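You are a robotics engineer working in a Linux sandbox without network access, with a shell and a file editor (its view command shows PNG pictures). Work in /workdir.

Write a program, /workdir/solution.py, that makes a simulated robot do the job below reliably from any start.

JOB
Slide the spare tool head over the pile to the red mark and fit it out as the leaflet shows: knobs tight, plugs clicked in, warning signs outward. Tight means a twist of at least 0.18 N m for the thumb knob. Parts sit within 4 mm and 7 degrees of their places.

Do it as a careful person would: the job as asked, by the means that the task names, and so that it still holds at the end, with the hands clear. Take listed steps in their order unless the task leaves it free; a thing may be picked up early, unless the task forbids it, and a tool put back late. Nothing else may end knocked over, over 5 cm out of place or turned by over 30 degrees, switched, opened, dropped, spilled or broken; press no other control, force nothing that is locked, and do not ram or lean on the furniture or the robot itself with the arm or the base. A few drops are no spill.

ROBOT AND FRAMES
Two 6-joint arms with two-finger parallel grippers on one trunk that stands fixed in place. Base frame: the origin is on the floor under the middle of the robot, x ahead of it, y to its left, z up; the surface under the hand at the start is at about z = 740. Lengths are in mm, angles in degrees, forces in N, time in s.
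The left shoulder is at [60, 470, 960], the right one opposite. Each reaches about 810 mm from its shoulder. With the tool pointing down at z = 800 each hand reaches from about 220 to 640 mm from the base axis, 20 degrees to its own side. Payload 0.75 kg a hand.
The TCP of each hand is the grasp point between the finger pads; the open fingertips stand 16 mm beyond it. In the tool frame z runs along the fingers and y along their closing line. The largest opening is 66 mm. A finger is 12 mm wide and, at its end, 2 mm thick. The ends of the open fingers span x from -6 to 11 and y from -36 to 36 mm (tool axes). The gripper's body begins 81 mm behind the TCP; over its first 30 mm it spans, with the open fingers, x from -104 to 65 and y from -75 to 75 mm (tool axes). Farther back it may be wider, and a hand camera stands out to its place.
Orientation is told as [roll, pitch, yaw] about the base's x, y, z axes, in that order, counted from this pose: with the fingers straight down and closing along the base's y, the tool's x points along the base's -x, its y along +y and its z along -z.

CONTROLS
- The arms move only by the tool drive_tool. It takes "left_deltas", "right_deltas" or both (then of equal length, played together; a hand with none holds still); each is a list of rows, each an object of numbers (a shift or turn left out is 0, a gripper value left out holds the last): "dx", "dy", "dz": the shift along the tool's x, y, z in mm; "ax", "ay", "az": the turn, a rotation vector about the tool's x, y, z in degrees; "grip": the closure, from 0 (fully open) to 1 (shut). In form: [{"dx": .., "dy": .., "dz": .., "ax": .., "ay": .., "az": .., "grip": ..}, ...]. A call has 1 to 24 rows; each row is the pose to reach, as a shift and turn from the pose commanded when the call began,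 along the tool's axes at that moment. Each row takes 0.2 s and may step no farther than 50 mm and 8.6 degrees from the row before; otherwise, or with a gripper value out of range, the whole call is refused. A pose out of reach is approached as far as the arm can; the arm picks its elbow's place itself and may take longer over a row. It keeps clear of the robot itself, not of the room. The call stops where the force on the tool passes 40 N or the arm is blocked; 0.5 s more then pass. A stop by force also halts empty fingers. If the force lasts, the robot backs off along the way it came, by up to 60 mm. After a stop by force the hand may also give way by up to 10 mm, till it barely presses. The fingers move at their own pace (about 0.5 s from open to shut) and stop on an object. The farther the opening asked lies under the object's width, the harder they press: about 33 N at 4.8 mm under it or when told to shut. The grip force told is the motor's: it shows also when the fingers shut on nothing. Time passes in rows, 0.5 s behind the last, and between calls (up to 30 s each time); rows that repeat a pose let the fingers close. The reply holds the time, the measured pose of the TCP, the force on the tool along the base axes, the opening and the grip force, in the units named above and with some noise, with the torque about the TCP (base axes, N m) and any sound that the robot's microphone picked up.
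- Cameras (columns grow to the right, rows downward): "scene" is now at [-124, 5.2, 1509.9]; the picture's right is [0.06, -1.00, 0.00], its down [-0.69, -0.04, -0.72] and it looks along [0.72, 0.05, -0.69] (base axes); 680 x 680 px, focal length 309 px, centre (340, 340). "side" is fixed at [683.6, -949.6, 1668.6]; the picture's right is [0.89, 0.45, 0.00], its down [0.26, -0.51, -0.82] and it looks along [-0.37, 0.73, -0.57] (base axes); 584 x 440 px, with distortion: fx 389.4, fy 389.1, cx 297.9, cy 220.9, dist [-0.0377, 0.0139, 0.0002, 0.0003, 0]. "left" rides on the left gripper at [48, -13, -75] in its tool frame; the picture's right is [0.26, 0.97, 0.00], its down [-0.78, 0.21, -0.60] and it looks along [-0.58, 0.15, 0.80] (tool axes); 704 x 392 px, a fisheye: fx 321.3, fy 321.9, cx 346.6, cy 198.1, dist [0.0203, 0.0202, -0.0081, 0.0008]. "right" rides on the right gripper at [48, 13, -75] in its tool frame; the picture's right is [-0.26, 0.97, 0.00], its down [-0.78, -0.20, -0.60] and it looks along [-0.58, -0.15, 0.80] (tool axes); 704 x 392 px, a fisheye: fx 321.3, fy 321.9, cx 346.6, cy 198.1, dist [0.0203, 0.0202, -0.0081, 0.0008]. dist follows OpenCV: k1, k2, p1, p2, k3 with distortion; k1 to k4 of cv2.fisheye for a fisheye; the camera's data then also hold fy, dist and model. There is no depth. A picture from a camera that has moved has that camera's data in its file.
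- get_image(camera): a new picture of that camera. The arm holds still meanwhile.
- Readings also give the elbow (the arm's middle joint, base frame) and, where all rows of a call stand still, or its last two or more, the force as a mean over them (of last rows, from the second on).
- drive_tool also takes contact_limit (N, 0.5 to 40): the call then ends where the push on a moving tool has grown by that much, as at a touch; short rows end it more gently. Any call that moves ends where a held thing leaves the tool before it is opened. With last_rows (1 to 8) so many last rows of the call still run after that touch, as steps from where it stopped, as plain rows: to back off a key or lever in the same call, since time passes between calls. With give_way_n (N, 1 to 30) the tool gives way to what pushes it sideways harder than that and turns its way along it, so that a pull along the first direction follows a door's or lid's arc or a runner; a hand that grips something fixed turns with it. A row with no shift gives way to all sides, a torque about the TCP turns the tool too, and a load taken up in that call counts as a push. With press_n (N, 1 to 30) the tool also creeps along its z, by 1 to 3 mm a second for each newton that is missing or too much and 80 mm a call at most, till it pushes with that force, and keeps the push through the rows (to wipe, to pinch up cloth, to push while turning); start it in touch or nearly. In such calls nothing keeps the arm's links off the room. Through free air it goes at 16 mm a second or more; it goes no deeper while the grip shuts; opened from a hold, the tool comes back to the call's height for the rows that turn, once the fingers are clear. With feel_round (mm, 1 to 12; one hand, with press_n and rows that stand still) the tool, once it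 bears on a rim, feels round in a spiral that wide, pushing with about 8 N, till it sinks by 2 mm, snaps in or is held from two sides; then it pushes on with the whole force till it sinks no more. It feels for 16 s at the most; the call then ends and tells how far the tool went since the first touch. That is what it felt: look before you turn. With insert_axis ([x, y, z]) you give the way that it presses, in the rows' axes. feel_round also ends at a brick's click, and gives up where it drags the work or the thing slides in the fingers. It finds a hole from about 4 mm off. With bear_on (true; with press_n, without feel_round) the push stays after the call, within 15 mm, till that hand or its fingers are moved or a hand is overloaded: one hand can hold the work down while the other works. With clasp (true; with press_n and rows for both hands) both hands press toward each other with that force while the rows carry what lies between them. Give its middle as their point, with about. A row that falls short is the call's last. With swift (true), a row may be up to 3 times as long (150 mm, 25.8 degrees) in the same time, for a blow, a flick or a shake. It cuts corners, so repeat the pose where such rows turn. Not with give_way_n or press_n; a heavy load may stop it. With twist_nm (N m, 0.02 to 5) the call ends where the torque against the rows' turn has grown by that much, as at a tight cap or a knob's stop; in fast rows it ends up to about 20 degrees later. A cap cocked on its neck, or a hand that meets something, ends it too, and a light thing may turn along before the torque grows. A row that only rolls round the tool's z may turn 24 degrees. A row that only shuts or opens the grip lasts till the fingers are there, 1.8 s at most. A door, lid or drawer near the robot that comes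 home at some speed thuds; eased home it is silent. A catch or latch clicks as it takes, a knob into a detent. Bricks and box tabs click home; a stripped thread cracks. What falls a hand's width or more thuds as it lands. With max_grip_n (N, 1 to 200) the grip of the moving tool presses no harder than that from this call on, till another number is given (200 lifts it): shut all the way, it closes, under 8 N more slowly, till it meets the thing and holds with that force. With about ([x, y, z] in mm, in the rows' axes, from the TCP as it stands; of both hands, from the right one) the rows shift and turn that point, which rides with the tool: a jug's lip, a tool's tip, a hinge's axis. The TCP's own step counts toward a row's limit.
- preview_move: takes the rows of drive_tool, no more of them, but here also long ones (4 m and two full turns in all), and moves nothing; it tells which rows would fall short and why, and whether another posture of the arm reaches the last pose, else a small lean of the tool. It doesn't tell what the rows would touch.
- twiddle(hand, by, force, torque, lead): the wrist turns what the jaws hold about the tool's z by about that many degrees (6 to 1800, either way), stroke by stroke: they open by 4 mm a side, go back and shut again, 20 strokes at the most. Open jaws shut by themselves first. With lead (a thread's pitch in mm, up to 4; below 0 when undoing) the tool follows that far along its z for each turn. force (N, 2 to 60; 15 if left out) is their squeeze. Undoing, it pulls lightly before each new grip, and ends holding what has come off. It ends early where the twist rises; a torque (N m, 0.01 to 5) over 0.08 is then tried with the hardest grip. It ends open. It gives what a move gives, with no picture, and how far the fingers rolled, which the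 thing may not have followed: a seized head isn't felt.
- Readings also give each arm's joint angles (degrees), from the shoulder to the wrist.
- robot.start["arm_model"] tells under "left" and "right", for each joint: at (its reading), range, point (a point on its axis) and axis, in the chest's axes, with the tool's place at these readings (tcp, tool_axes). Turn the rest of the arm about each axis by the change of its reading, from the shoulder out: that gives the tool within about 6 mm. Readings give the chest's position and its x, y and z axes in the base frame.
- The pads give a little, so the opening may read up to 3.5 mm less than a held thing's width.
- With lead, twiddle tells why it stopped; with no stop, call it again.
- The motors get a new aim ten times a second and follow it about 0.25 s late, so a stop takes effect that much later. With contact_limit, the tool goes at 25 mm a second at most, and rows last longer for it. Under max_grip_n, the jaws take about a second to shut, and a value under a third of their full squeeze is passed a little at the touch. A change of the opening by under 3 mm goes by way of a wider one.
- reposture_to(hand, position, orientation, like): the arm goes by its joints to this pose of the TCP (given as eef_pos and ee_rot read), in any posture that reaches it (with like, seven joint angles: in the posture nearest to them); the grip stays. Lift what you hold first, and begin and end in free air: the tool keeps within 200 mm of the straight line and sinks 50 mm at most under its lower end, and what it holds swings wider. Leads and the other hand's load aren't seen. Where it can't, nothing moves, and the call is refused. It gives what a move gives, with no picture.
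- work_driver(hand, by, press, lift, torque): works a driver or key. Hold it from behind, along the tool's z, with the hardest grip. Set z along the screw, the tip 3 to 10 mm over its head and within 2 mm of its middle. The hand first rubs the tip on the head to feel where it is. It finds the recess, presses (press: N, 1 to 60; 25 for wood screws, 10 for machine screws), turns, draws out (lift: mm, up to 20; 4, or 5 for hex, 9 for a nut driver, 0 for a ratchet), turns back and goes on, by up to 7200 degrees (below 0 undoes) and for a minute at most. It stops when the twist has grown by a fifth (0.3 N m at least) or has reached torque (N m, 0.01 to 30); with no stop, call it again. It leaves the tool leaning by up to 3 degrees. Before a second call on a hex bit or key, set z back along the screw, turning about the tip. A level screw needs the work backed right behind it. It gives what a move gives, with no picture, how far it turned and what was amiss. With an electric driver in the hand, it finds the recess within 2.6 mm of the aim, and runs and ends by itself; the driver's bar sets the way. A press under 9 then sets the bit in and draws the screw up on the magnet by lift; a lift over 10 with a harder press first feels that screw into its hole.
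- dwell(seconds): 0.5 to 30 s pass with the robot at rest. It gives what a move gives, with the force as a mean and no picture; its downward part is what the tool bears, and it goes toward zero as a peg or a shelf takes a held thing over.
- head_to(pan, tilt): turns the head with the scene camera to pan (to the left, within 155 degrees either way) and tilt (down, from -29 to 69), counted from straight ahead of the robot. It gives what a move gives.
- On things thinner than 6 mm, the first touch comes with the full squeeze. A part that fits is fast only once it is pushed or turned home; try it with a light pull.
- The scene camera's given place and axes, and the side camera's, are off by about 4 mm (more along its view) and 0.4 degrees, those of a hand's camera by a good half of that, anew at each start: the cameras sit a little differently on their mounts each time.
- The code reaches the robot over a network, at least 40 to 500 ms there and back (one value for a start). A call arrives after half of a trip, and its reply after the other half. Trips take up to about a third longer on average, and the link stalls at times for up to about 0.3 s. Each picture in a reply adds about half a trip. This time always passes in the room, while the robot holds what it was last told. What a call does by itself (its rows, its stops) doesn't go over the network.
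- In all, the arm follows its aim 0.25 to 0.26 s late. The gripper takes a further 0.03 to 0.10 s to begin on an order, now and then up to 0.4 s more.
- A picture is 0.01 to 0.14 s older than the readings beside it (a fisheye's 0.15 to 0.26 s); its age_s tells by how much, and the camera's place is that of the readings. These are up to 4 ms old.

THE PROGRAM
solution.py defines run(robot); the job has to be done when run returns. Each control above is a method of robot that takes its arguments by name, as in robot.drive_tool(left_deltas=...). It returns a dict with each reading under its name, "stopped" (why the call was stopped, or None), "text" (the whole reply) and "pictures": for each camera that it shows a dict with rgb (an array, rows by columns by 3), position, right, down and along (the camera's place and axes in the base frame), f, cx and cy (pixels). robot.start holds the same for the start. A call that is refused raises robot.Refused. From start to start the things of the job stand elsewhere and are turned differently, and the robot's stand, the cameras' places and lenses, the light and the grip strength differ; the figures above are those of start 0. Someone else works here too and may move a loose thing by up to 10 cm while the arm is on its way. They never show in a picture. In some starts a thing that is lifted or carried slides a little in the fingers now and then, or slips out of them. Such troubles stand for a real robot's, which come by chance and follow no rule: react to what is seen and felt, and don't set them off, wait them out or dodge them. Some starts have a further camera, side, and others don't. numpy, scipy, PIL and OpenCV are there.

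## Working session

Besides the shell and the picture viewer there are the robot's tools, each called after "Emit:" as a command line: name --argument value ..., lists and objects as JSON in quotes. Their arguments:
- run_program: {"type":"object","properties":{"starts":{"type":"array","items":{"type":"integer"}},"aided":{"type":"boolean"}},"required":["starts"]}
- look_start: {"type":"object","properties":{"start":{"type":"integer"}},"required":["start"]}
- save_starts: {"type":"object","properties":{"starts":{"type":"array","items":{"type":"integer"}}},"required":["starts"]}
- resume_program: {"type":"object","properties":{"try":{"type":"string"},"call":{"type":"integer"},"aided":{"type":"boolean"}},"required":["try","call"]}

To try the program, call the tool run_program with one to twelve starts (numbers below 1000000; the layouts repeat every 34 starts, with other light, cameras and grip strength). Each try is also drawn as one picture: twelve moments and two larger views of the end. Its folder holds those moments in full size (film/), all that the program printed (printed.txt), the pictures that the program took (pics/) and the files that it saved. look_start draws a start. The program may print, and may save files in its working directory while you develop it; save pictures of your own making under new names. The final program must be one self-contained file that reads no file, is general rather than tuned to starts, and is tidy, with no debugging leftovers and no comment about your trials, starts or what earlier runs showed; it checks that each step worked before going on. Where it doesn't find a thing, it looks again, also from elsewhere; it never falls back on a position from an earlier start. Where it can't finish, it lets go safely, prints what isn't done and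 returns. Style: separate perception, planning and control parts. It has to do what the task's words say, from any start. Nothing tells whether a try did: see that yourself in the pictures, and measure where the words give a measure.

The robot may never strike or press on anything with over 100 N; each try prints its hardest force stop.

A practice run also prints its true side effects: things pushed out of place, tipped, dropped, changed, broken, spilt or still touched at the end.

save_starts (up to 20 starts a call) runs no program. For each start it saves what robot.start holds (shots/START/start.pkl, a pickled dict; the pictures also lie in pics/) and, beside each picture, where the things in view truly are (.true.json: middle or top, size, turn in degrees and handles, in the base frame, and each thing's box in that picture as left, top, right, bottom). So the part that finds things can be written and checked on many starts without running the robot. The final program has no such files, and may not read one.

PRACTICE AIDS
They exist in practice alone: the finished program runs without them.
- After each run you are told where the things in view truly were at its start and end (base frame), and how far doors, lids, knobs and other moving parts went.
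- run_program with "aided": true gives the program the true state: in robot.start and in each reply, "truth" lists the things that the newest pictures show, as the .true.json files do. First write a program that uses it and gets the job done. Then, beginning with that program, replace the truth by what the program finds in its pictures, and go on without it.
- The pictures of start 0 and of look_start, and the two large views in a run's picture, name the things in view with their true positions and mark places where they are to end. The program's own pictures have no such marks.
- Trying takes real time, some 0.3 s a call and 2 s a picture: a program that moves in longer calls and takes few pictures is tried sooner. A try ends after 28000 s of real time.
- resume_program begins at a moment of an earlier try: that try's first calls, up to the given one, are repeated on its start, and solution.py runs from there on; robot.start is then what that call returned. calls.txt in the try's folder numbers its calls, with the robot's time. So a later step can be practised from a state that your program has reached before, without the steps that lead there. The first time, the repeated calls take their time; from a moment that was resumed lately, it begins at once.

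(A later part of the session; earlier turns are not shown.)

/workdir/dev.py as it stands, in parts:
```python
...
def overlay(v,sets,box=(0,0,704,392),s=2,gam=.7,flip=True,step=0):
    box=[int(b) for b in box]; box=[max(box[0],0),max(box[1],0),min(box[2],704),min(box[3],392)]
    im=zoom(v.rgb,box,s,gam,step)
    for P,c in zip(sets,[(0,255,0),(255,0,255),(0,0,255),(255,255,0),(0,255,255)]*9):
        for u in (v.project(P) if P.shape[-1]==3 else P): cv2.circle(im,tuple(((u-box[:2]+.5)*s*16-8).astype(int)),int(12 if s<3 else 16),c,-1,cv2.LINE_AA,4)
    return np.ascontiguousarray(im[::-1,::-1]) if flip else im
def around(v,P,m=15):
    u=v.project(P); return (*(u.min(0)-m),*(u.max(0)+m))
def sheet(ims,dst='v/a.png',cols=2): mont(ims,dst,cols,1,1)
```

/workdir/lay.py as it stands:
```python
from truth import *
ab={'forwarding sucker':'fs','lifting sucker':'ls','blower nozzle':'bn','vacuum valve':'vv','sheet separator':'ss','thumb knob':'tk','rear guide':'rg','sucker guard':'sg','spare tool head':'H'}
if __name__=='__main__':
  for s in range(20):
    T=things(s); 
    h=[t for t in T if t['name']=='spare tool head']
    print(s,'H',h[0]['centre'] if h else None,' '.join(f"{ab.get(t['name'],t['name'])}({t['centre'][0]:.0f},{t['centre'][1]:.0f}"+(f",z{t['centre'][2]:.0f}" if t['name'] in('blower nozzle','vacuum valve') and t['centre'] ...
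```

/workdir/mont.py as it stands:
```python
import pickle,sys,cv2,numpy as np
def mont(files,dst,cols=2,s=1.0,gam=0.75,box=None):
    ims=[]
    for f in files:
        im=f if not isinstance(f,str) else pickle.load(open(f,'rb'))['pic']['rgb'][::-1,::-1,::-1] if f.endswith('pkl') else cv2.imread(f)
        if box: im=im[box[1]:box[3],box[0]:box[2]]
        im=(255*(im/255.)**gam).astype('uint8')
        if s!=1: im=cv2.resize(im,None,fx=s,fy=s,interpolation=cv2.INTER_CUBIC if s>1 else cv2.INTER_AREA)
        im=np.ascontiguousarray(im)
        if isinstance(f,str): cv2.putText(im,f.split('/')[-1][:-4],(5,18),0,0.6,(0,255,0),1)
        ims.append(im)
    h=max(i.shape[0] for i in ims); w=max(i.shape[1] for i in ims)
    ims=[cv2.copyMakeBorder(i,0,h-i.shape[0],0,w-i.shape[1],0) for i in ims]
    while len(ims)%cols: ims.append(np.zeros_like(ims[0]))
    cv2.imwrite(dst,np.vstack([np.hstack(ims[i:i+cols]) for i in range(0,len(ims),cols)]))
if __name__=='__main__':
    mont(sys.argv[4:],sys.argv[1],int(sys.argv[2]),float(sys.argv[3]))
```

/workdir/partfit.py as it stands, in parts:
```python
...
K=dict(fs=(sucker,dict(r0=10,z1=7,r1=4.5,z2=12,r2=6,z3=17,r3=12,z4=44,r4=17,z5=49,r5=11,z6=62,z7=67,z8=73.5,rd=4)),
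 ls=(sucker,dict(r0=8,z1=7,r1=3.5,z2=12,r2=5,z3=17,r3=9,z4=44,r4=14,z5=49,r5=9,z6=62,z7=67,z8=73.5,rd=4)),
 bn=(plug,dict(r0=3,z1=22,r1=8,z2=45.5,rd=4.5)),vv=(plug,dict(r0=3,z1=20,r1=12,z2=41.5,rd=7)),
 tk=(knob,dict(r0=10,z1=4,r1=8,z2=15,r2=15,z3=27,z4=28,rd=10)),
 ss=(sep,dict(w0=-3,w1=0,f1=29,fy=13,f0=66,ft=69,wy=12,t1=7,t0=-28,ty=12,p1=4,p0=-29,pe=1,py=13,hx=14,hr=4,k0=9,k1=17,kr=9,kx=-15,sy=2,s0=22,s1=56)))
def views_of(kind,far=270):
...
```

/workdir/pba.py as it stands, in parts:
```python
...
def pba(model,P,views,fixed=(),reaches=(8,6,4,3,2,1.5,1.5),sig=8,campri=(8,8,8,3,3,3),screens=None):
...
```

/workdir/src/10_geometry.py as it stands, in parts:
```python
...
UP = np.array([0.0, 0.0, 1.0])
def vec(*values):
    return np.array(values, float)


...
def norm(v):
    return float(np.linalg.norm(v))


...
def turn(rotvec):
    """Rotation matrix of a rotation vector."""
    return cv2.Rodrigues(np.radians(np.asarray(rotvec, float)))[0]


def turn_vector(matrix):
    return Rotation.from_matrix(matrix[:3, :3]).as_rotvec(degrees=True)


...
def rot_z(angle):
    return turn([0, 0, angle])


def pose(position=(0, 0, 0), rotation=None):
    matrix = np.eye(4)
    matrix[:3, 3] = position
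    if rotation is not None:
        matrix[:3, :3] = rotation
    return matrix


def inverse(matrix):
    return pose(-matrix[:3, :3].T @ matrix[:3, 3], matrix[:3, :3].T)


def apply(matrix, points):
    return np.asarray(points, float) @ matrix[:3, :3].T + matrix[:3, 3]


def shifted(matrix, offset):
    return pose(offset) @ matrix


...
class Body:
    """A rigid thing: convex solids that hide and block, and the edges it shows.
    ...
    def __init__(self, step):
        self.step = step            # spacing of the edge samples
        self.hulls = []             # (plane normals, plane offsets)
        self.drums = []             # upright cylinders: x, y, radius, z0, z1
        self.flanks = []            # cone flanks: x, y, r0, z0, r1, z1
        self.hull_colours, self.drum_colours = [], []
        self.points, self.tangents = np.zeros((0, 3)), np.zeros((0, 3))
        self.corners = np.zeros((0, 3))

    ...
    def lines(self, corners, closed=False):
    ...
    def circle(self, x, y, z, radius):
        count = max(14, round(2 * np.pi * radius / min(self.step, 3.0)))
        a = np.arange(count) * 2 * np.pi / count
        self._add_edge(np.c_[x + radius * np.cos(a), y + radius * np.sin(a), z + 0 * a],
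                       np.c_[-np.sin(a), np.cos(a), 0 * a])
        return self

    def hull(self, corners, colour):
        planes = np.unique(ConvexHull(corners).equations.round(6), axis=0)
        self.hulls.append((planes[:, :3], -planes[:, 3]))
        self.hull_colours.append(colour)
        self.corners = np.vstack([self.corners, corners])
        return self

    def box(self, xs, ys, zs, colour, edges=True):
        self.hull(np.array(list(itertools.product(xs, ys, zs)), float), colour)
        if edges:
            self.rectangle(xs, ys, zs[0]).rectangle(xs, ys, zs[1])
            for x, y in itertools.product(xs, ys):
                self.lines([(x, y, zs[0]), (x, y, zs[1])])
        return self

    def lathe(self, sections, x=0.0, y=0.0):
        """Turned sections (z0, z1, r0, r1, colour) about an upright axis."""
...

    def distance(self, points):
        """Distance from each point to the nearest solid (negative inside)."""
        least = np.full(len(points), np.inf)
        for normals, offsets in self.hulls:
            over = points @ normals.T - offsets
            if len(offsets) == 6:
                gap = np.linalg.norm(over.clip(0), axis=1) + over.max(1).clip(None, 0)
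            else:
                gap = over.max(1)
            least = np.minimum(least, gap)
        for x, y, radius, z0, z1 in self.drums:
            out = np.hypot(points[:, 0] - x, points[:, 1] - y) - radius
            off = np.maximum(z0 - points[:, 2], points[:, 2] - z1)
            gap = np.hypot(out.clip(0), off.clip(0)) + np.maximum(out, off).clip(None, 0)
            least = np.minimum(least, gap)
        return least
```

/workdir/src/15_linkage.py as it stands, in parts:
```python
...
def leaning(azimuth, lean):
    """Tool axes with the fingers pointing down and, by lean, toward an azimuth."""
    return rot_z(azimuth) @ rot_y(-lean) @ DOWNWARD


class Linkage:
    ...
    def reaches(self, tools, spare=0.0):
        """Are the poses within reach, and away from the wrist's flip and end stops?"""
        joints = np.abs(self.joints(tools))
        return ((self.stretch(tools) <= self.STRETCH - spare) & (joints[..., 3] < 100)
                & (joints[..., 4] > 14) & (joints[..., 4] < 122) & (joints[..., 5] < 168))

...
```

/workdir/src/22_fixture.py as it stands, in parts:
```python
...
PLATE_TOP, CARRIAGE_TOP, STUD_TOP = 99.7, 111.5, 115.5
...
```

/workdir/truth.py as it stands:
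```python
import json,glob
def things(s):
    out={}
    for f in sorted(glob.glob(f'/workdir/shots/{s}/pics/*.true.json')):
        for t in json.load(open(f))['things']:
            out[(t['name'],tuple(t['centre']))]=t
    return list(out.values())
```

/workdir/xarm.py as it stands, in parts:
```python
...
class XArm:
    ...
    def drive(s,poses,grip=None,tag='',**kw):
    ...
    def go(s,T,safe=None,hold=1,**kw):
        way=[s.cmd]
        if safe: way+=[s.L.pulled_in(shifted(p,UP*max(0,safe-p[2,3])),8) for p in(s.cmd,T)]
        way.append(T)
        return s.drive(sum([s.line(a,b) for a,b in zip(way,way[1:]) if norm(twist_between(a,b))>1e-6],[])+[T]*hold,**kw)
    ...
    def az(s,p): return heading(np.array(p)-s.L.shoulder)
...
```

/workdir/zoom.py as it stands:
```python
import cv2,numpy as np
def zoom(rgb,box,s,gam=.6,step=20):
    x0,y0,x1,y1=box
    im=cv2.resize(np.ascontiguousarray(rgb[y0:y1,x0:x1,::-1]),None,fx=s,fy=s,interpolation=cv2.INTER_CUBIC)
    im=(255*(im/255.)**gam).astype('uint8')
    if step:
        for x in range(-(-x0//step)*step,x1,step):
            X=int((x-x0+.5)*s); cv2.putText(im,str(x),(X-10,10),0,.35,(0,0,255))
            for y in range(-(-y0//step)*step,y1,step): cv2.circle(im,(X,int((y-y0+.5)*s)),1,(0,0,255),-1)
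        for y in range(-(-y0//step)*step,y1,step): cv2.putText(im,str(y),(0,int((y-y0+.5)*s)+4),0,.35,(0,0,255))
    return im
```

View /workdir/v/a.png

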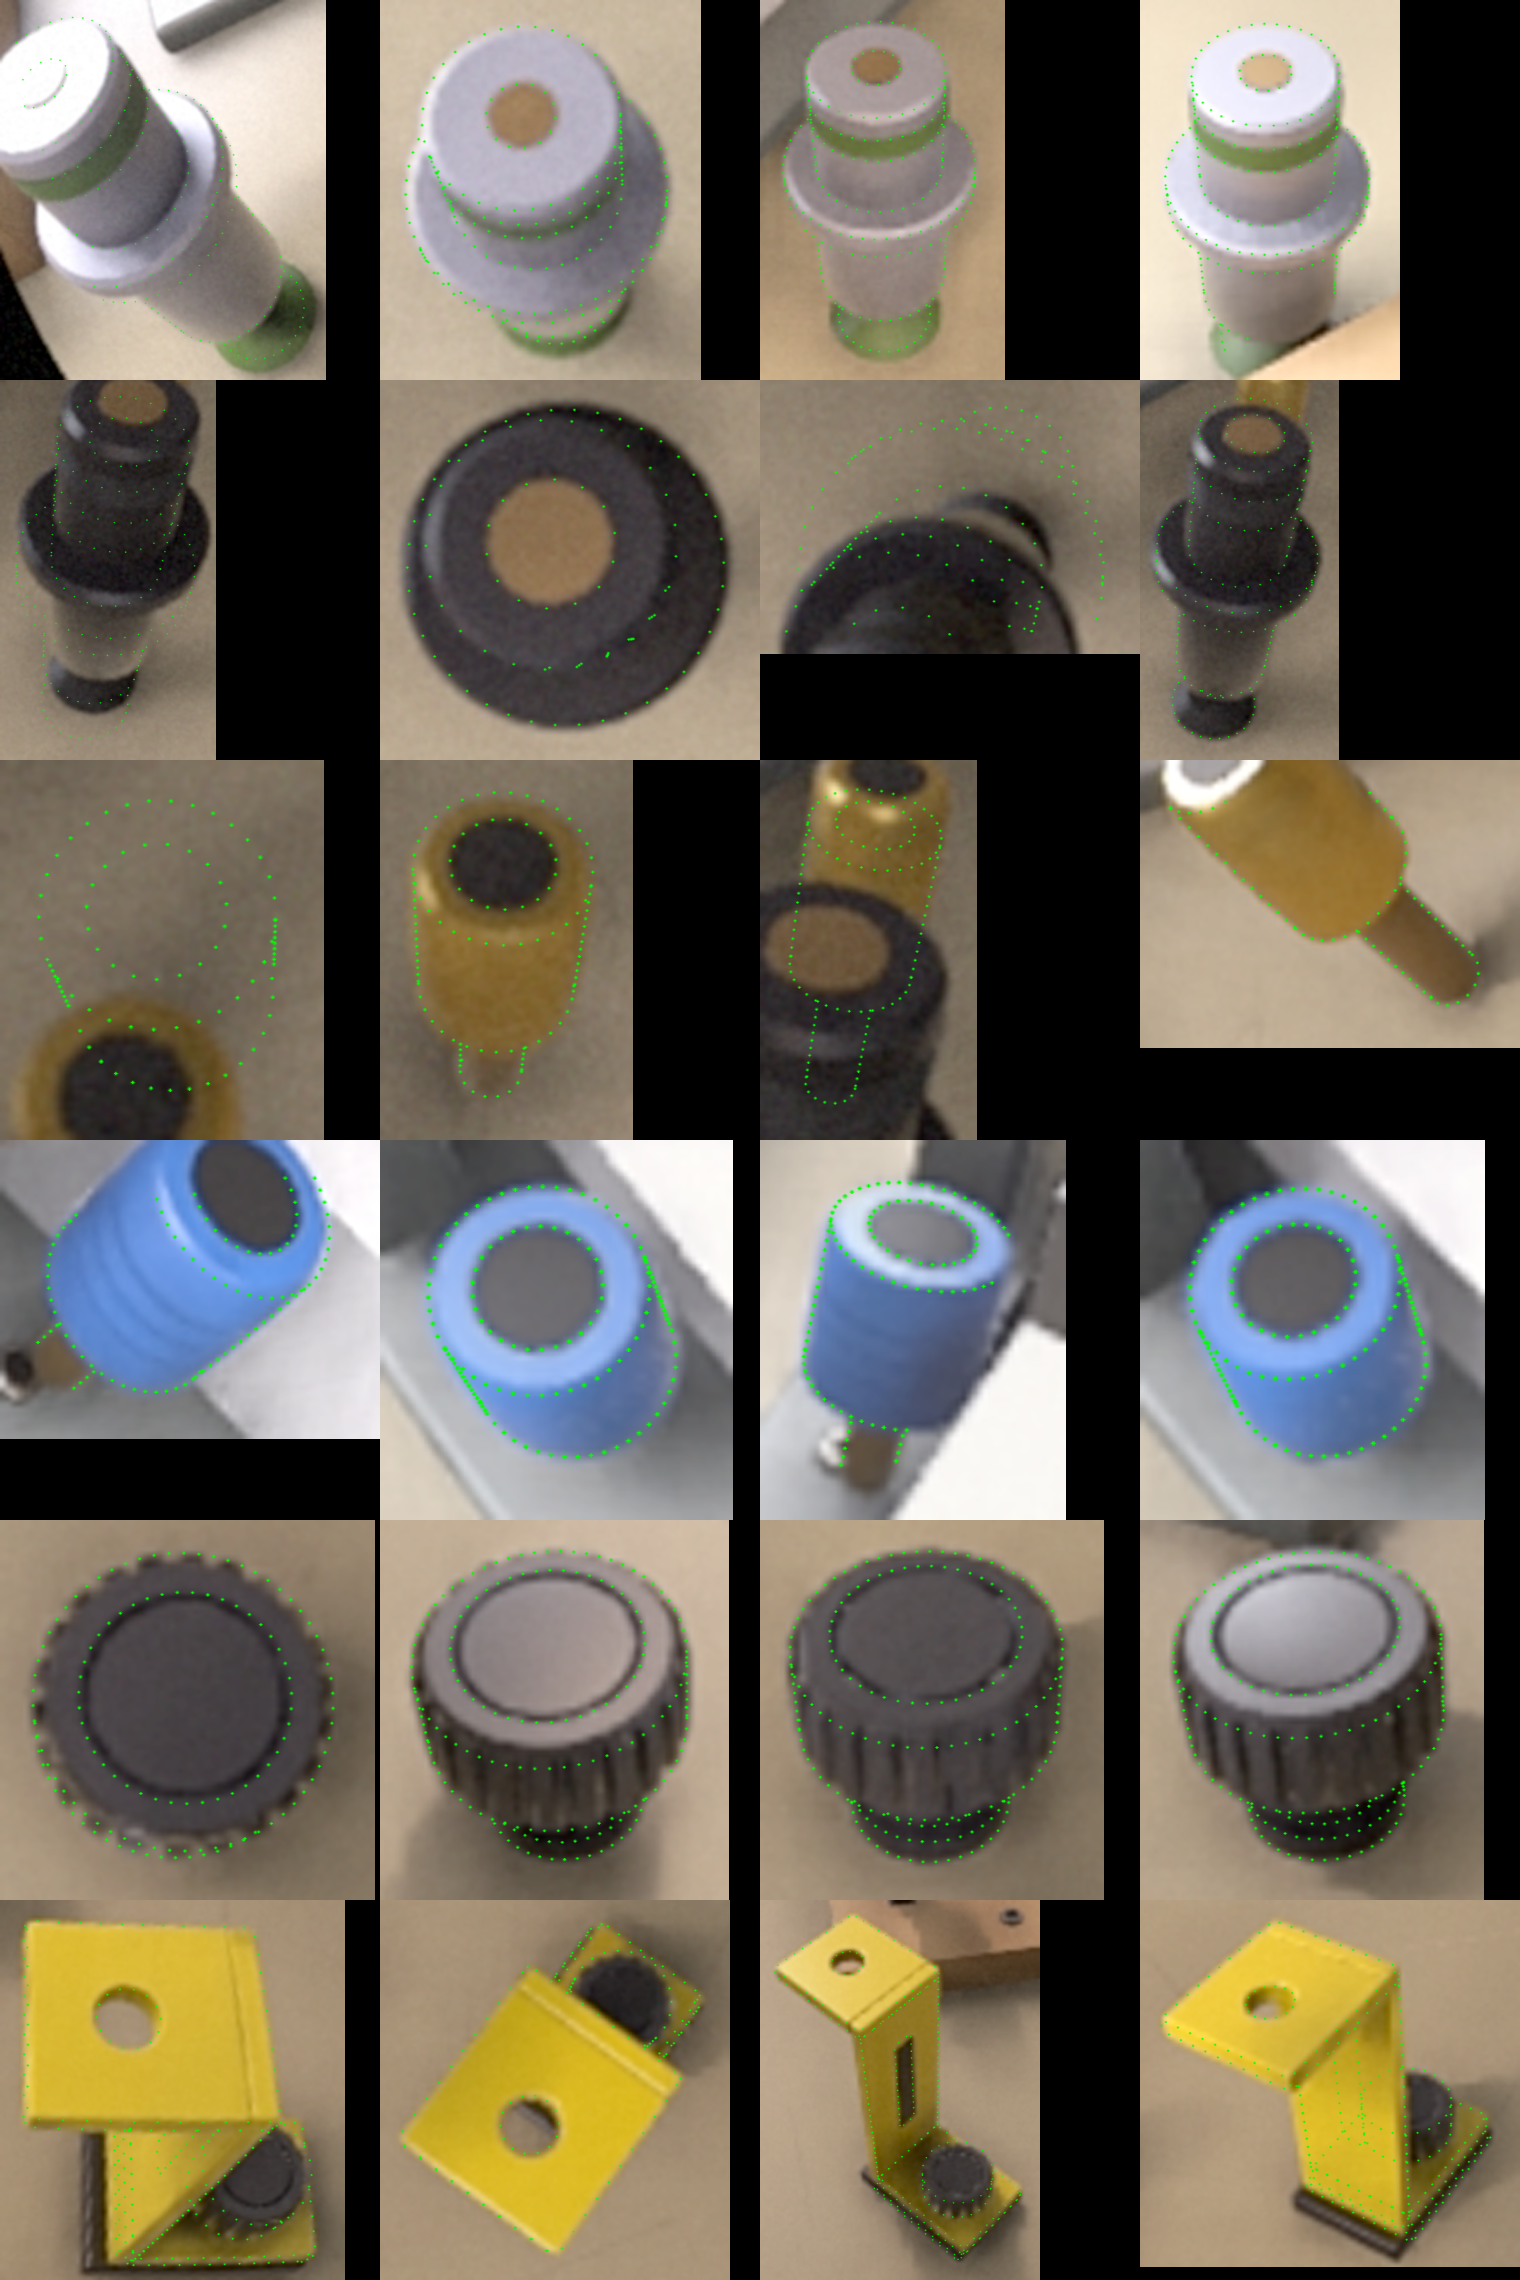

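```bash
cd /workdir; cat > partfit2.py <<'E'
from partfit import *
import io,contextlib
ims=[]
def guide(g): return Body(2.5).box((-g.a,g.a),(-g.b,g.b),(g.z,g.t),'').box((-g.c,g.c),(-g.d,g.d),(0,g.z),'')
def guard(g):
    b=Body(3.).box((-g.a,g.a),(-g.b,g.b),(0,g.t),'')
    for s in(1,-1): b.lines([(-g.a-.05,s*y,z) for y,z in((g.y0,g.z0),(g.y1,g.z0),(g.y1,g.z1),(g.y0,g.z1))],True)
    return b
K['ss']=(sep,dict(w0=-19,w1=-16,f1=11,fy=12,f0=65.5,ft=68.5,wy=11.8,t1=6,t0=-46,ty=11.5,p1=2.5,p0=-46,pe=1,py=13,hx=0,hr=3.7,k0=8.5,k1=16.4,kr=9.2,kx=-34,sy=2.5,s0=21.6,s1=55.6))
K['rg']=(guide,dict(a=9,b=13,z=55,t=74,c=3.2,d=9.4)); K['sg']=(guard,dict(a=2,b=45,t=48,y0=5,y1=35,z0=17,z1=44))
for kind in('ss','rg','sg'):
    make,P=K[kind]; V,I=views_of(kind,270); V=V[:30]; P=dict(P); shape=list(P)
    for k in {v.key for v in V}:
        a=I[k][3]+90; o=rot_z(a)@vec(17 if kind=='ss' else 0,0,0)
        P.update({'x'+k:I[k][0]+o[0],'y'+k:I[k][1]+o[1],'a'+k:a})
    def model(P,k): return [(make(type('o',(),P)),pose((P['x'+k],P['y'+k],I[k][2]),rot_z(P.get('a'+k,0))))]
    with contextlib.redirect_stdout(io.StringIO()): Q=pba(model,P,V,reaches=(4,4,3,3,2,2,1.5,1.5),sig=1.,campri=(.4,.4,.4,.05,.05,.05),screens=lambda v:[(RACKS,pose((0,0,-3)))],fixed=('hx','w0') if kind=='ss' else ('a',) if kind=='sg' else ())
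    print(kind,len(V),{k:round(float(Q[k]),1) for k in shape},'shift',np.array([Q[k]-P[k] for k in P if k not in shape]).round(1))
    for v in V[:5]: ims.append(overlay(v,[v.pts],around(v,v.pts,8),5))
ims=[cv2.resize(i,None,fx=330/max(i.shape),fy=330/max(i.shape),interpolation=cv2.INTER_AREA) for i in ims]
sheet(ims,cols=5)
E
sed -i 's/int(12 if s<3 else 16)/int(12 if s<3 else 16 if s<5 else 28)/' dev.py; python partfit2.py
```

```text
ss 16 {'w0': -19.0, 'w1': -18.9, 'f1': 8.8, 'fy': 12.1, 'f0': 65.8, 'ft': 68.0, 'wy': 11.8, 't1': 3.0, 't0': -49.7, 'ty': 11.8, 'p1': 3.0, 'p0': -46.4, 'pe': 2.6, 'py': 13.0, 'hx': 0.0, 'hr': 2.8, 'k0': 8.3, 'k1': 14.7, 'kr': 9.3, 'kx': -36.9, 'sy': 2.5, 's0': 21.6, 's1': 55.4} shift [-0.9 -0.7  0.3  0.  -1.3  1.2  1.8  0.8  1.4 -1.   1.7 -0.5]
rg 27 {'a': 8.5, 'b': 12.3, 'z': 52.8, 't': 73.3, 'c': 3.4, 'd': 9.5} shift [ 0.3  0.1 -0.8  0.3 -0.2  0.3 -0.2  0.  -0.2 -0.1 -0.3  1.1  0.1 -0.  -1.  -0.2 -0.3 -0.2  0.1 -0.4 -0.4]
sg 13 {'a': 2.0, 'b': 44.3, 't': 46.6, 'y0': 5.3, 'y1': 32.7, 'z0': 15.7, 'z1': 44.3} shift [ 0.2 -0.4 -0.1  0.1 -0.1 -0.1  0.1 -0.5  0. ]
```

View /workdir/v/a.png

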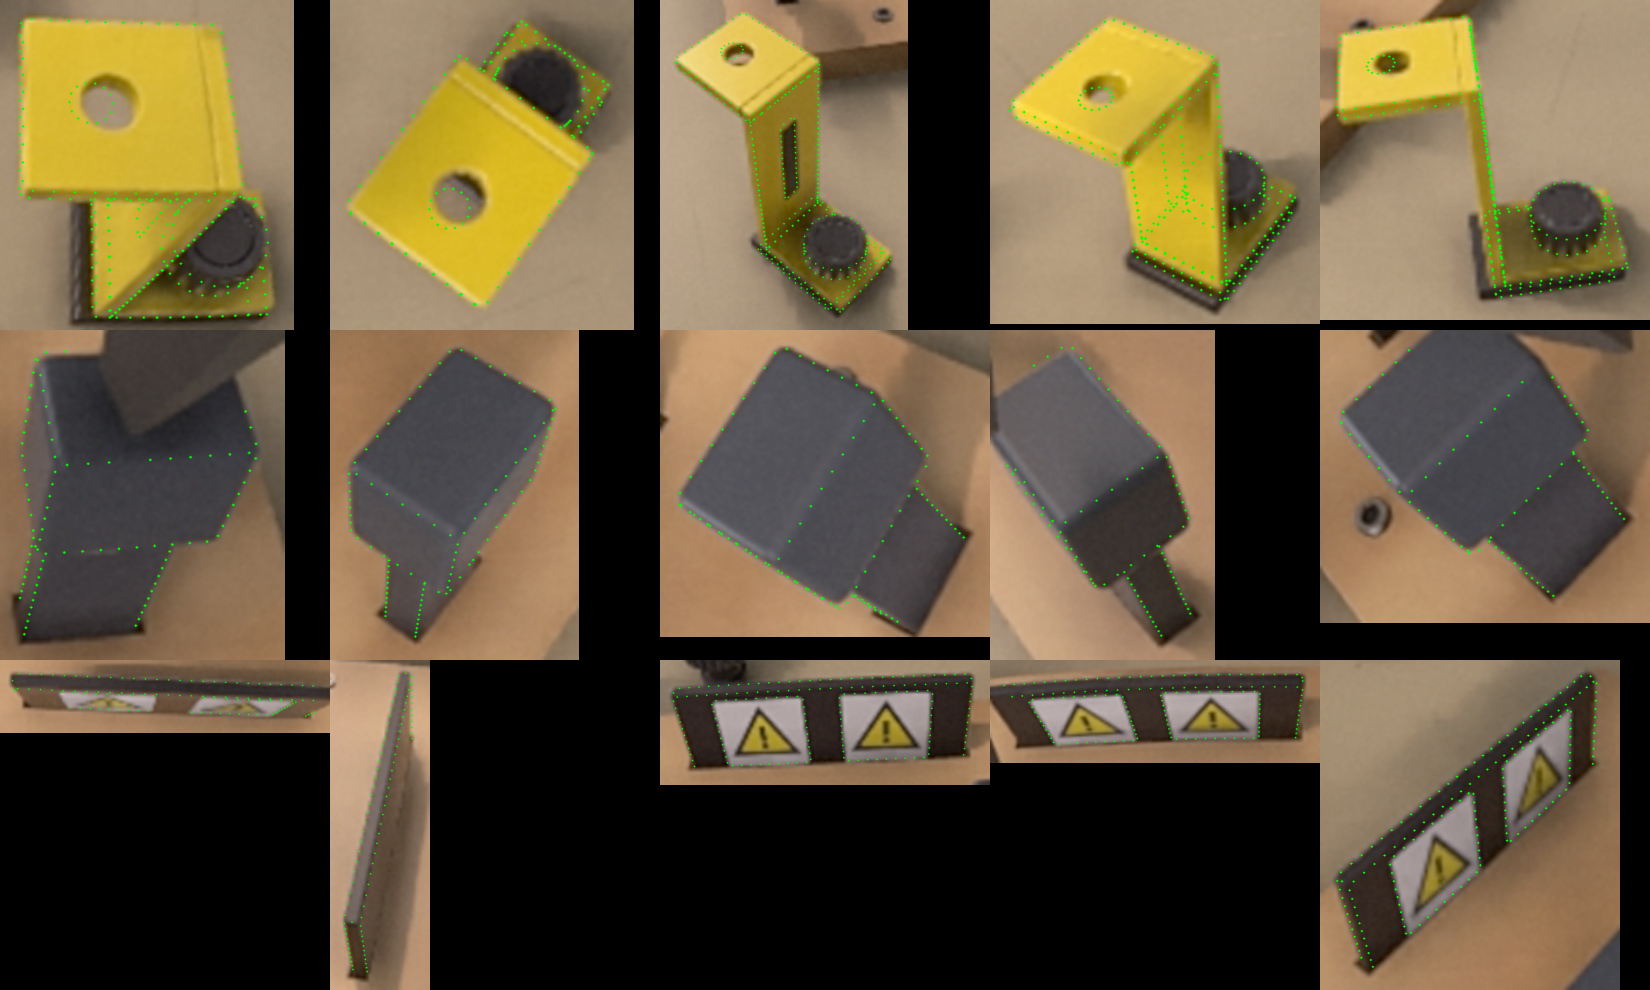

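```bash
cd /workdir; cat > src/20_models.py <<'E'


# =============================================================================
# Models: the hand, the fixture and the parts
# =============================================================================

OPENING = 66.0
PINCH = vec(2.5, 0, 6)          # the middle of the pads, in the tool's frame


def make_finger():
    """The finger on the tool's +y side, at an opening of 0."""
    finger = Body(3.0)
    finger.hull(vec((7.7, 0.3, 15.6), (-2, 0.2, 15.2), (7.5, 1.2, 15.6), (-2, 1.2, 15.2),
                    (19, 5.8, -40), (19.2, 24.3, -40), (-27, 7, -52), (-23, 25, -42),
                    (19, 8, -60), (19, 26, -60), (-22, 8, -60), (-22, 26, -60)), "dark")
    finger.hull(vec(*[(x, y, z) for x, z in ((18, -39), (25, -45), (27.3, -51), (25, -57), (18, -61))
                      for y in (1.7 - 0.103 * z, 26.2)]), "dark")
    finger.box((-21, 19), (8, 26.2), (-82, -60), "dark", edges=False)
    finger.lines([(19, 5.8, -39.7), (7.7, 0.3, 15.6), (-2, 0.2, 15.0), (-25.5, 6.7, -48.5)])
    finger.lines([(7.5, 1.1, 15.8), (19.2, 24.3, -40)])
    return finger


def make_palm():
    """The gripper's body with its two cameras."""
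    palm = Body(10.0)
    palm.box((-25, 25), (-75, 75), (-115, -81), "dark")
    palm.box((25, 65), (-28, 28), (-100, -70), "dark")
    palm.box((-104, -25), (-26, 26), (-150, -98), "dark")
    palm.box((-32, 32), (-40, 40), (-200, -115), "dark")
    return palm


FINGER, PALM = make_finger(), make_palm()
FINGER_SKIN, PALM_SKIN = FINGER.skin(6.0), PALM.skin(14.0)


def fingers_at(tool, width):
    """Both fingers as (body, pose); the second one is the mirror image of the first."""
    return [(FINGER, tool @ pose((0, side * width / 2, 0), np.diag([1, side, 1]))) for side in (1, -1)]


def finger_skins(width):
    return np.vstack([apply(where, FINGER_SKIN) for _, where in fingers_at(np.eye(4), width)])
E
cat > src/24_parts.py <<'E'


class Kind:
    """A sort of part. Its frame has the origin at its foot and z along its upright axis."""

    def __init__(self, name, body, seats, entry, grasps, folds):
        self.name, self.body, self.skin = name, body, body.skin(5.0)
        self.seats = [pose(seat) for seat in seats]     # its places on the head
        self.entry = entry          # height over its place at which it is just clear
        self.grasps = np.array([tool for tool, _, _ in grasps])
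        self.widths, self.costs = (np.array([grasp[i] for grasp in grasps]) for i in (1, 2))
        self.symmetries = np.array([pose(rotation=rot_z(360 * i / folds)) for i in range(folds)])
        self.round = folds > 2
        self.height = body.corners[:, 2].max()
        self.middle = (body.corners.min(0) + body.corners.max(0)) / 2


def pinches(point, width, azimuth=0, leans=range(-60, 81, 10), best=20, cost=0.0, rolls=(0,)):
    """Grasps about a point of a part, as (tool pose, width, cost)."""
    grasps = []
    for lean, roll in itertools.product(leans, rolls):
        axes = leaning(azimuth, lean) @ turn([roll, 0, 0])
        price = cost + abs(lean - best) / 40 + max(0, lean - 45) / 15 + (lean < 0) + abs(roll) / 4
        grasps.append((pose(point - axes @ PINCH, axes), width, price))
    return grasps


def pair(x, y, z):
    return [(x, -y, z), (x, y, z)]


def make_sucker(name, cup, shank, flange, grip, shoulder, colours, place):
    shell, band = colours
    body = Body(2.5).lathe([
        (0, 7.2, cup, 4, band), (7.2, 11.5, 4, 4, band), (11.5, 16.6, shank - 4.7, shank, shell),
        (16.6, shoulder, shank, shank, shell), (shoulder, shoulder + 5, flange, flange, shell),
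        (shoulder + 5, 62.5, grip, grip, shell), (62.5, 67, grip, grip, band),
        (67, 73, grip, grip, shell)]).circle(0, 0, 73.6, 4.1)
    return Kind(name, body, pair(*place, PLATE_TOP - shoulder), shoulder,
                pinches(vec(0, 0, shoulder + 18), 2 * grip), 36)


def make_plug(name, stem, radius, top, spot, colour, places):
    body = Body(1.5).lathe([(0, stem, 3.4, 3.4, "brass"), (stem, top, radius, radius, colour)])
    body.circle(0, 0, top + 0.6, spot)
    return Kind(name, body, [vec(*place) - stem * UP for place in places], stem,
                pinches(vec(0, 0, stem + 14), 2 * radius), 36)


def make_knob():
    body = Body(1.5).lathe([(0, 4, 9.6, 9.6, "dark"), (4, 15, 7.2, 7.2, "dark"),
                            (15, 27, 14.7, 14.7, "dark")]).circle(0, 0, 28.6, 10.2)
    return Kind("thumb knob", body, pair(-58.2, 86, PLATE_TOP + 3), STUD_TOP - PLATE_TOP - 3,
                pinches(vec(0, 0, 23), 29.4, best=0), 36)


def make_separator():
    body = Body(2.5).box((-16, 11.7), (-12, 12), (65.5, 68.4), "yellow").circle(0, 0, 68.4, 3.7)
    body.box((-16, -13), (-11.9, 11.9), (6, 65.5), "yellow")
    body.box((-46.3, -13), (-11.8, 11.8), (3, 6), "yellow").box((-45, -10.5), (-13, 13), (0, 3), "dark")
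    body.lathe([(8.4, 16, 9.2, 9.2, "dark")], -34, 0)
    body.lines([(-16.1, y, z) for y, z in ((2.5, 21.6), (2.5, 55.5), (-2.5, 55.5), (-2.5, 21.6))], True)
    grasps = pinches(vec(-13, 0, 70), 24, best=25) + pinches(vec(-13, 0, 70), 24, 180, best=0, cost=1)
    return Kind("sheet separator", body, pair(-58.2, 86, PLATE_TOP - 65.5), STUD_TOP - PLATE_TOP,
                grasps, 1)


def make_guide():
    body = Body(2.5).box((-8.6, 8.6), (-12.4, 12.4), (52.8, 73.4), "dark")
    body.box((-3.4, 3.4), (-9.5, 9.5), (0, 52.8), "dark")
    grasps = (pinches(vec(0, 0, 66), 26, rolls=(0, -5, 5))
              + pinches(vec(0, 0, 66), 18, 90, rolls=(0, -5, 5)))
    return Kind("rear guide", body, pair(-15.9, 123, PLATE_TOP - 52.8), 52.8, grasps, 2)


def make_guard():
    body = Body(3.0).box((-2, 2), (-44.7, 44.7), (0, 47.3), "dark")
    for side in (1, -1):
        body.lines([(-2.1, side * y, z) for y, z in
                    ((5.3, 16), (32.8, 16), (32.8, 44.3), (5.3, 44.3))], True)
    grasps = [grasp for azimuth in (90, -90) for y in (0, -20, 20) for grasp in
              pinches(vec(0, y, 43), 4, azimuth, cost=abs(y) / 20, rolls=(0, -5, 5))]
    return Kind("sucker guard", body, [(-36, 0, PLATE_TOP + 2)], 11.3, grasps, 1)


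SEPARATOR, KNOB, GUIDE, GUARD = make_separator(), make_knob(), make_guide(), make_guard()
FORWARDER = make_sucker("forwarding sucker", 10.1, 12.2, 17, 11.3, 44, ("pale", "green"), (-8, 74))
LIFTER = make_sucker("lifting sucker", 8.6, 8.9, 13.6, 8.3, 45, ("dark", "dark"), (-10, 24))
VALVE = make_plug("vacuum valve", 20, 11.8, 41.7, 6.9, "blue", [(46, -30, CARRIAGE_TOP)])
NOZZLE = make_plug("blower nozzle", 22.4, 7.8, 45.2, 4.6, "brass", pair(-57.9, 22, PLATE_TOP))

# The leaflet's steps after the slide, in its order.
STEPS = [SEPARATOR, KNOB, LIFTER, FORWARDER, VALVE, NOZZLE, GUARD, GUIDE]
E
python - <<'E'
s=open('/workdir/src/10_geometry.py').read()
s=s.replace('''    def distance(self, points):''','''    def skin(self, spacing):
        """Points spread over the outer surface, with the solids' edges among them."""
        found = []
        for corners in self.hull_corners:
            for a, b, c in corners[ConvexHull(corners).simplices]:
                count = int(2 * max(norm(b - a), norm(c - a), norm(c - b)) / spacing) + 1
                i, j = np.triu_indices(count + 1)
                found.append(a + np.outer(i, b - a) / count + np.outer(count - j, c - a) / count)
        for x, y, radius, z0, z1 in self.drums:
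            a, z = np.meshgrid(np.linspace(0, 2 * np.pi, 24), np.linspace(z0, z1, 12))
            found.append(np.c_[x + radius * np.cos(a.ravel()), y + radius * np.sin(a.ravel()), z.ravel()])
        points = np.vstack(found)
        points = points[self.distance(points) > -0.01]
        points = points[np.argsort(-np.linalg.norm(points - points.mean(0), axis=1))]
        return points[np.unique(np.floor(points / spacing), axis=0, return_index=True)[1]]

    def distance(self, points):''')
s=s.replace("        self.hull_colours, self.drum_colours = [], []\n","        self.hull_corners, self.hull_colours, self.drum_colours = [], [], []\n")
s=s.replace("        self.hull_colours.append(colour)\n","        self.hull_corners.append(corners)\n        self.hull_colours.append(colour)\n")
open('/workdir/src/10_geometry.py','w').write(s)
s=open('/workdir/src/22_fixture.py').read()
s=s.replace('"black"','"dark"')
open('/workdir/src/22_fixture.py','w').write(s)
E
python - <<'E'
from dev import *
print(len(FINGER_SKIN),len(PALM_SKIN),[(k.name,len(k.skin),len(k.grasps)) for k in STEPS])
E
cat > solution.py <<'E'
import sys; sys.path.insert(0,'/workdir')
from xarm import *
def run(robot):
    rng=np.random.default_rng(1); a=XArm(robot,'left'); b=XArm(robot,'right'); L=a.L; R=[]
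    b.go(pose((330,-480,1060),leaning(0,10)))
    T=pose((380,150,1000),leaning(-45,10))
    a.last=robot.reposture_to(hand='left',position=T[:3,3].tolist(),orientation=Rotation.from_matrix(T[:3,:3]@DOWNWARD).as_euler('xyz',degrees=True).tolist(),like=a.last['left_joint angles']); a.cmd=T
    while len(R)<260:
        p=vec(rng.uniform(230,380),rng.uniform(-200,650),rng.choice([760,775,800,830,870,950])); P=pose(p,leaning(a.az(p)+rng.uniform(-50,50),rng.uniform(-20,60)))
        if not L.reaches(P): continue
        rows=[]
        for Q in(pose((p[0],p[1],1000),P[:3,:3]) if L.reaches(pose((p[0],p[1],1000),P[:3,:3])) else T,P):
            d=inverse(T)@Q; rows.append(dict(zip(('dx','dy','dz','ax','ay','az'),map(float,np.r_[d[:3,3],turn_vector(d)]))))
        r=robot.preview_move(left_deltas=rows); R.append((P,r['text']))
    pickle.dump(R,open('prev.pkl','wb'))
    # stiffness: push the shut fingers on the table
    out=[]
    for az,t in((-20,0),(-20,40)):
        P=pose((340,420,770),leaning(az,t)); a.go(shifted(P,(0,0,200)),grip=1); a.go(P)
        for dz in list(range(-10,-56,-9)):
            a.drive([shifted(P,(0,0,dz))]*4); out.append((az,t,dz,a.cmd,a.tool,a.last['left_wrist_force'],a.last['left_moment'],a.last['text']))
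        a.go(shifted(P,(0,0,200)))
    pickle.dump(out,open('stiff.pkl','wb'))
E
```

```text
320 435 [('sheet separator', 300, 30), ('thumb knob', 90, 15), ('lifting sucker', 206, 15), ('forwarding sucker', 278, 15), ('vacuum valve', 100, 15), ('blower nozzle', 80, 15), ('sucker guard', 376, 270), ('rear guide', 182, 90)]
```

Emit:
run_program --starts '[10]' --aided true

```text
start 10: the program crashed; ended at 111 s after 279 calls; force stops 4, the hardest at 67 N; side effects: none; picture: runs/010_start10/film.png
truly, at the start (base frame, mm): lifting sucker middle [322.0, 340.0, 777.0], turned 90.0 degrees; forwarding sucker middle [534.0, 221.0, 777.0], turned 113.0 degrees; sheet separator middle [514.0, -511.0, 774.0], turned 38.0 degrees; rear guide middle [495.0, -290.0, 777.0], turned -90.0 degrees; lifting sucker middle [332.0, 148.0, 777.0], turned -138.0 degrees; forwarding sucker middle [455.0, 494.0, 777.0], turned 134.0 degrees; sheet separator middle [333.0, -161.0, 774.0], turned -176.0 degrees; rear guide middle [495.0, -380.0, 777.0], turned -90.0 degrees; sucker guard middle [565.0, -335.0, 764.0], turned -90.0 degrees; blower nozzle middle [291.0, 268.0, 763.0], turned -2.0 degrees; thumb knob middle [640.0, -373.0, 754.0], turned -20.0 degrees; blower nozzle middle [391.0, 182.0, 763.0], turned -4.0 degrees; thumb knob middle [396.0, -297.0, 754.0], turned 36.0 degrees; vacuum valve middle [330.0, -21.0, 761.0], turned -146.0 degrees; spare tool head middle [489.0, 21.0, 836.0], slid to 0.0 (shut 0.0, open 40.0)
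truly, at the end (base frame, mm): lifting sucker middle [322.0, 340.0, 777.0], turned 90.0 degrees; forwarding sucker middle [534.0, 221.0, 777.0], turned 113.0 degrees; sheet separator middle [514.0, -511.0, 774.0], turned 38.0 degrees; rear guide middle [495.0, -290.0, 777.0], turned -90.0 degrees; lifting sucker middle [332.0, 148.0, 777.0], turned -138.0 degrees; forwarding sucker middle [455.0, 494.0, 777.0], turned 134.0 degrees; sheet separator middle [333.0, -161.0, 774.0], turned -176.0 degrees; rear guide middle [495.0, -380.0, 777.0], turned -90.0 degrees; sucker guard middle [565.0, -335.0, 764.0], turned -90.0 degrees; blower nozzle middle [291.0, 268.0, 763.0], turned -2.0 degrees; thumb knob middle [640.0, -373.0, 754.0], turned -20.0 degrees; blower nozzle middle [391.0, 182.0, 763.0], turned -4.0 degrees; thumb knob middle [396.0, -297.0, 754.0], turned 36.0 degrees; vacuum valve middle [330.0, -21.0, 761.0], turned -146.0 degrees; spare tool head middle [489.0, 21.0, 836.0], slid to 0.0 (shut 0.0, open 40.0)
truly, parts that move: spare tool head slides from 0 (shut) to 40 (open) mm: 0 at the start, 0 to 0 on the way, 0 at the end
5.0]
left_elbow: [206.0, 464.3, 1229.0]
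left hand ou
STOP  None time_s: 106.8
left_eef_pos: [346.9, 412.8, 777.9]
left_ee_rot: [-2.9, -41.4, -18.6]
left_wrist_force: [1.5, -2.5, 6.2]
left_moment: [0.01, 0.07, 0.13]
left_width: 0.0
left_finger_force: 0.1
left_joint angles: [1.9, 17.9, 0.0, 158.9, 157.5, 38.4, -174.9]
left_elbow: [209.0, 465.1, 1227.3]
left hand o
STOP  None time_s: 107.9
left_eef_pos: [345.9, 414.6, 775.6]
left_ee_rot: [-3.2, -41.1, -18.2]
left_wrist_force: [0.6, -1.4, 6.1]
left_moment: [-0.15, -0.09, 0.16]
left_width: 0.0
left_finger_force: 0.1
left_joint angles: [1.5, 18.5, 0.0, 158.9, 157.3, 38.8, -174.9]
left_elbow: [212.0, 466.0, 1226.1]
left hand
STOP  None time_s: 108.9
left_eef_pos: [344.3, 415.3, 773.1]
left_ee_rot: [-3.2, -40.4, -18.1]
left_wrist_force: [-5.9, -0.6, 5.5]
left_moment: [-0.19, -0.25, 0.15]
left_width: 0.0
left_finger_force: 0.1
left_joint angles: [1.3, 18.7, 0.0, 158.9, 157.2, 38.3, -174.9]
left_elbow: [212.9, 465.9, 1225.0]
left han
STOP  None time_s: 109.9
left_eef_pos: [342.8, 415.7, 770.6]
left_ee_rot: [-3.4, -39.9, -17.9]
left_wrist_force: [-3.0, -0.9, 9.8]
left_moment: [0.1, 0.36, 0.11]
left_width: 0.0
left_finger_force: 0.0
left_joint angles: [1.3, 19.3, 0.0, 158.9, 157.2, 38.3, -174.9]
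left_elbow: [215.0, 465.9, 1224.1]
left hand o
STOP  None time_s: 111.0
left_eef_pos: [343.1, 416.2, 768.0]
left_ee_rot: [-3.6, -39.6, -18.2]
left_wrist_force: [-4.2, -1.7, 9.9]
left_moment: [0.0, 0.34, 0.2]
left_width: 0.0
left_finger_force: 0.0
left_joint angles: [0.8, 20.0, 0.0, 158.6, 156.3, 38.4, -174.9]
left_elbow: [219.0, 468.0, 1222.1]
left hand ou
Traceback (most recent call last):
  File "solution.py", line 21, in run
    a.drive([shifted(P,(0,0,dz))]*4); out.append((az,t,dz,a.cmd,a.tool,a.last['left_wrist_force'],a.last['left_moment'],a.last['text']))
    ~~~~~~~^^^^^^^^^^^^^^^^^^^^^^^^^
  File "/workdir/xarm.py", line 19, in drive
    s.last=s.r.drive_tool(**{s.n+'_deltas':rows},**kw); s.cmd=part[-1]
           ~~~~~~~~~~~~~~^^^^^^^^^^^^^^^^^^^^^^^^^^^^^
Refused: row 1 steps farther than a row can; nothing moved
```

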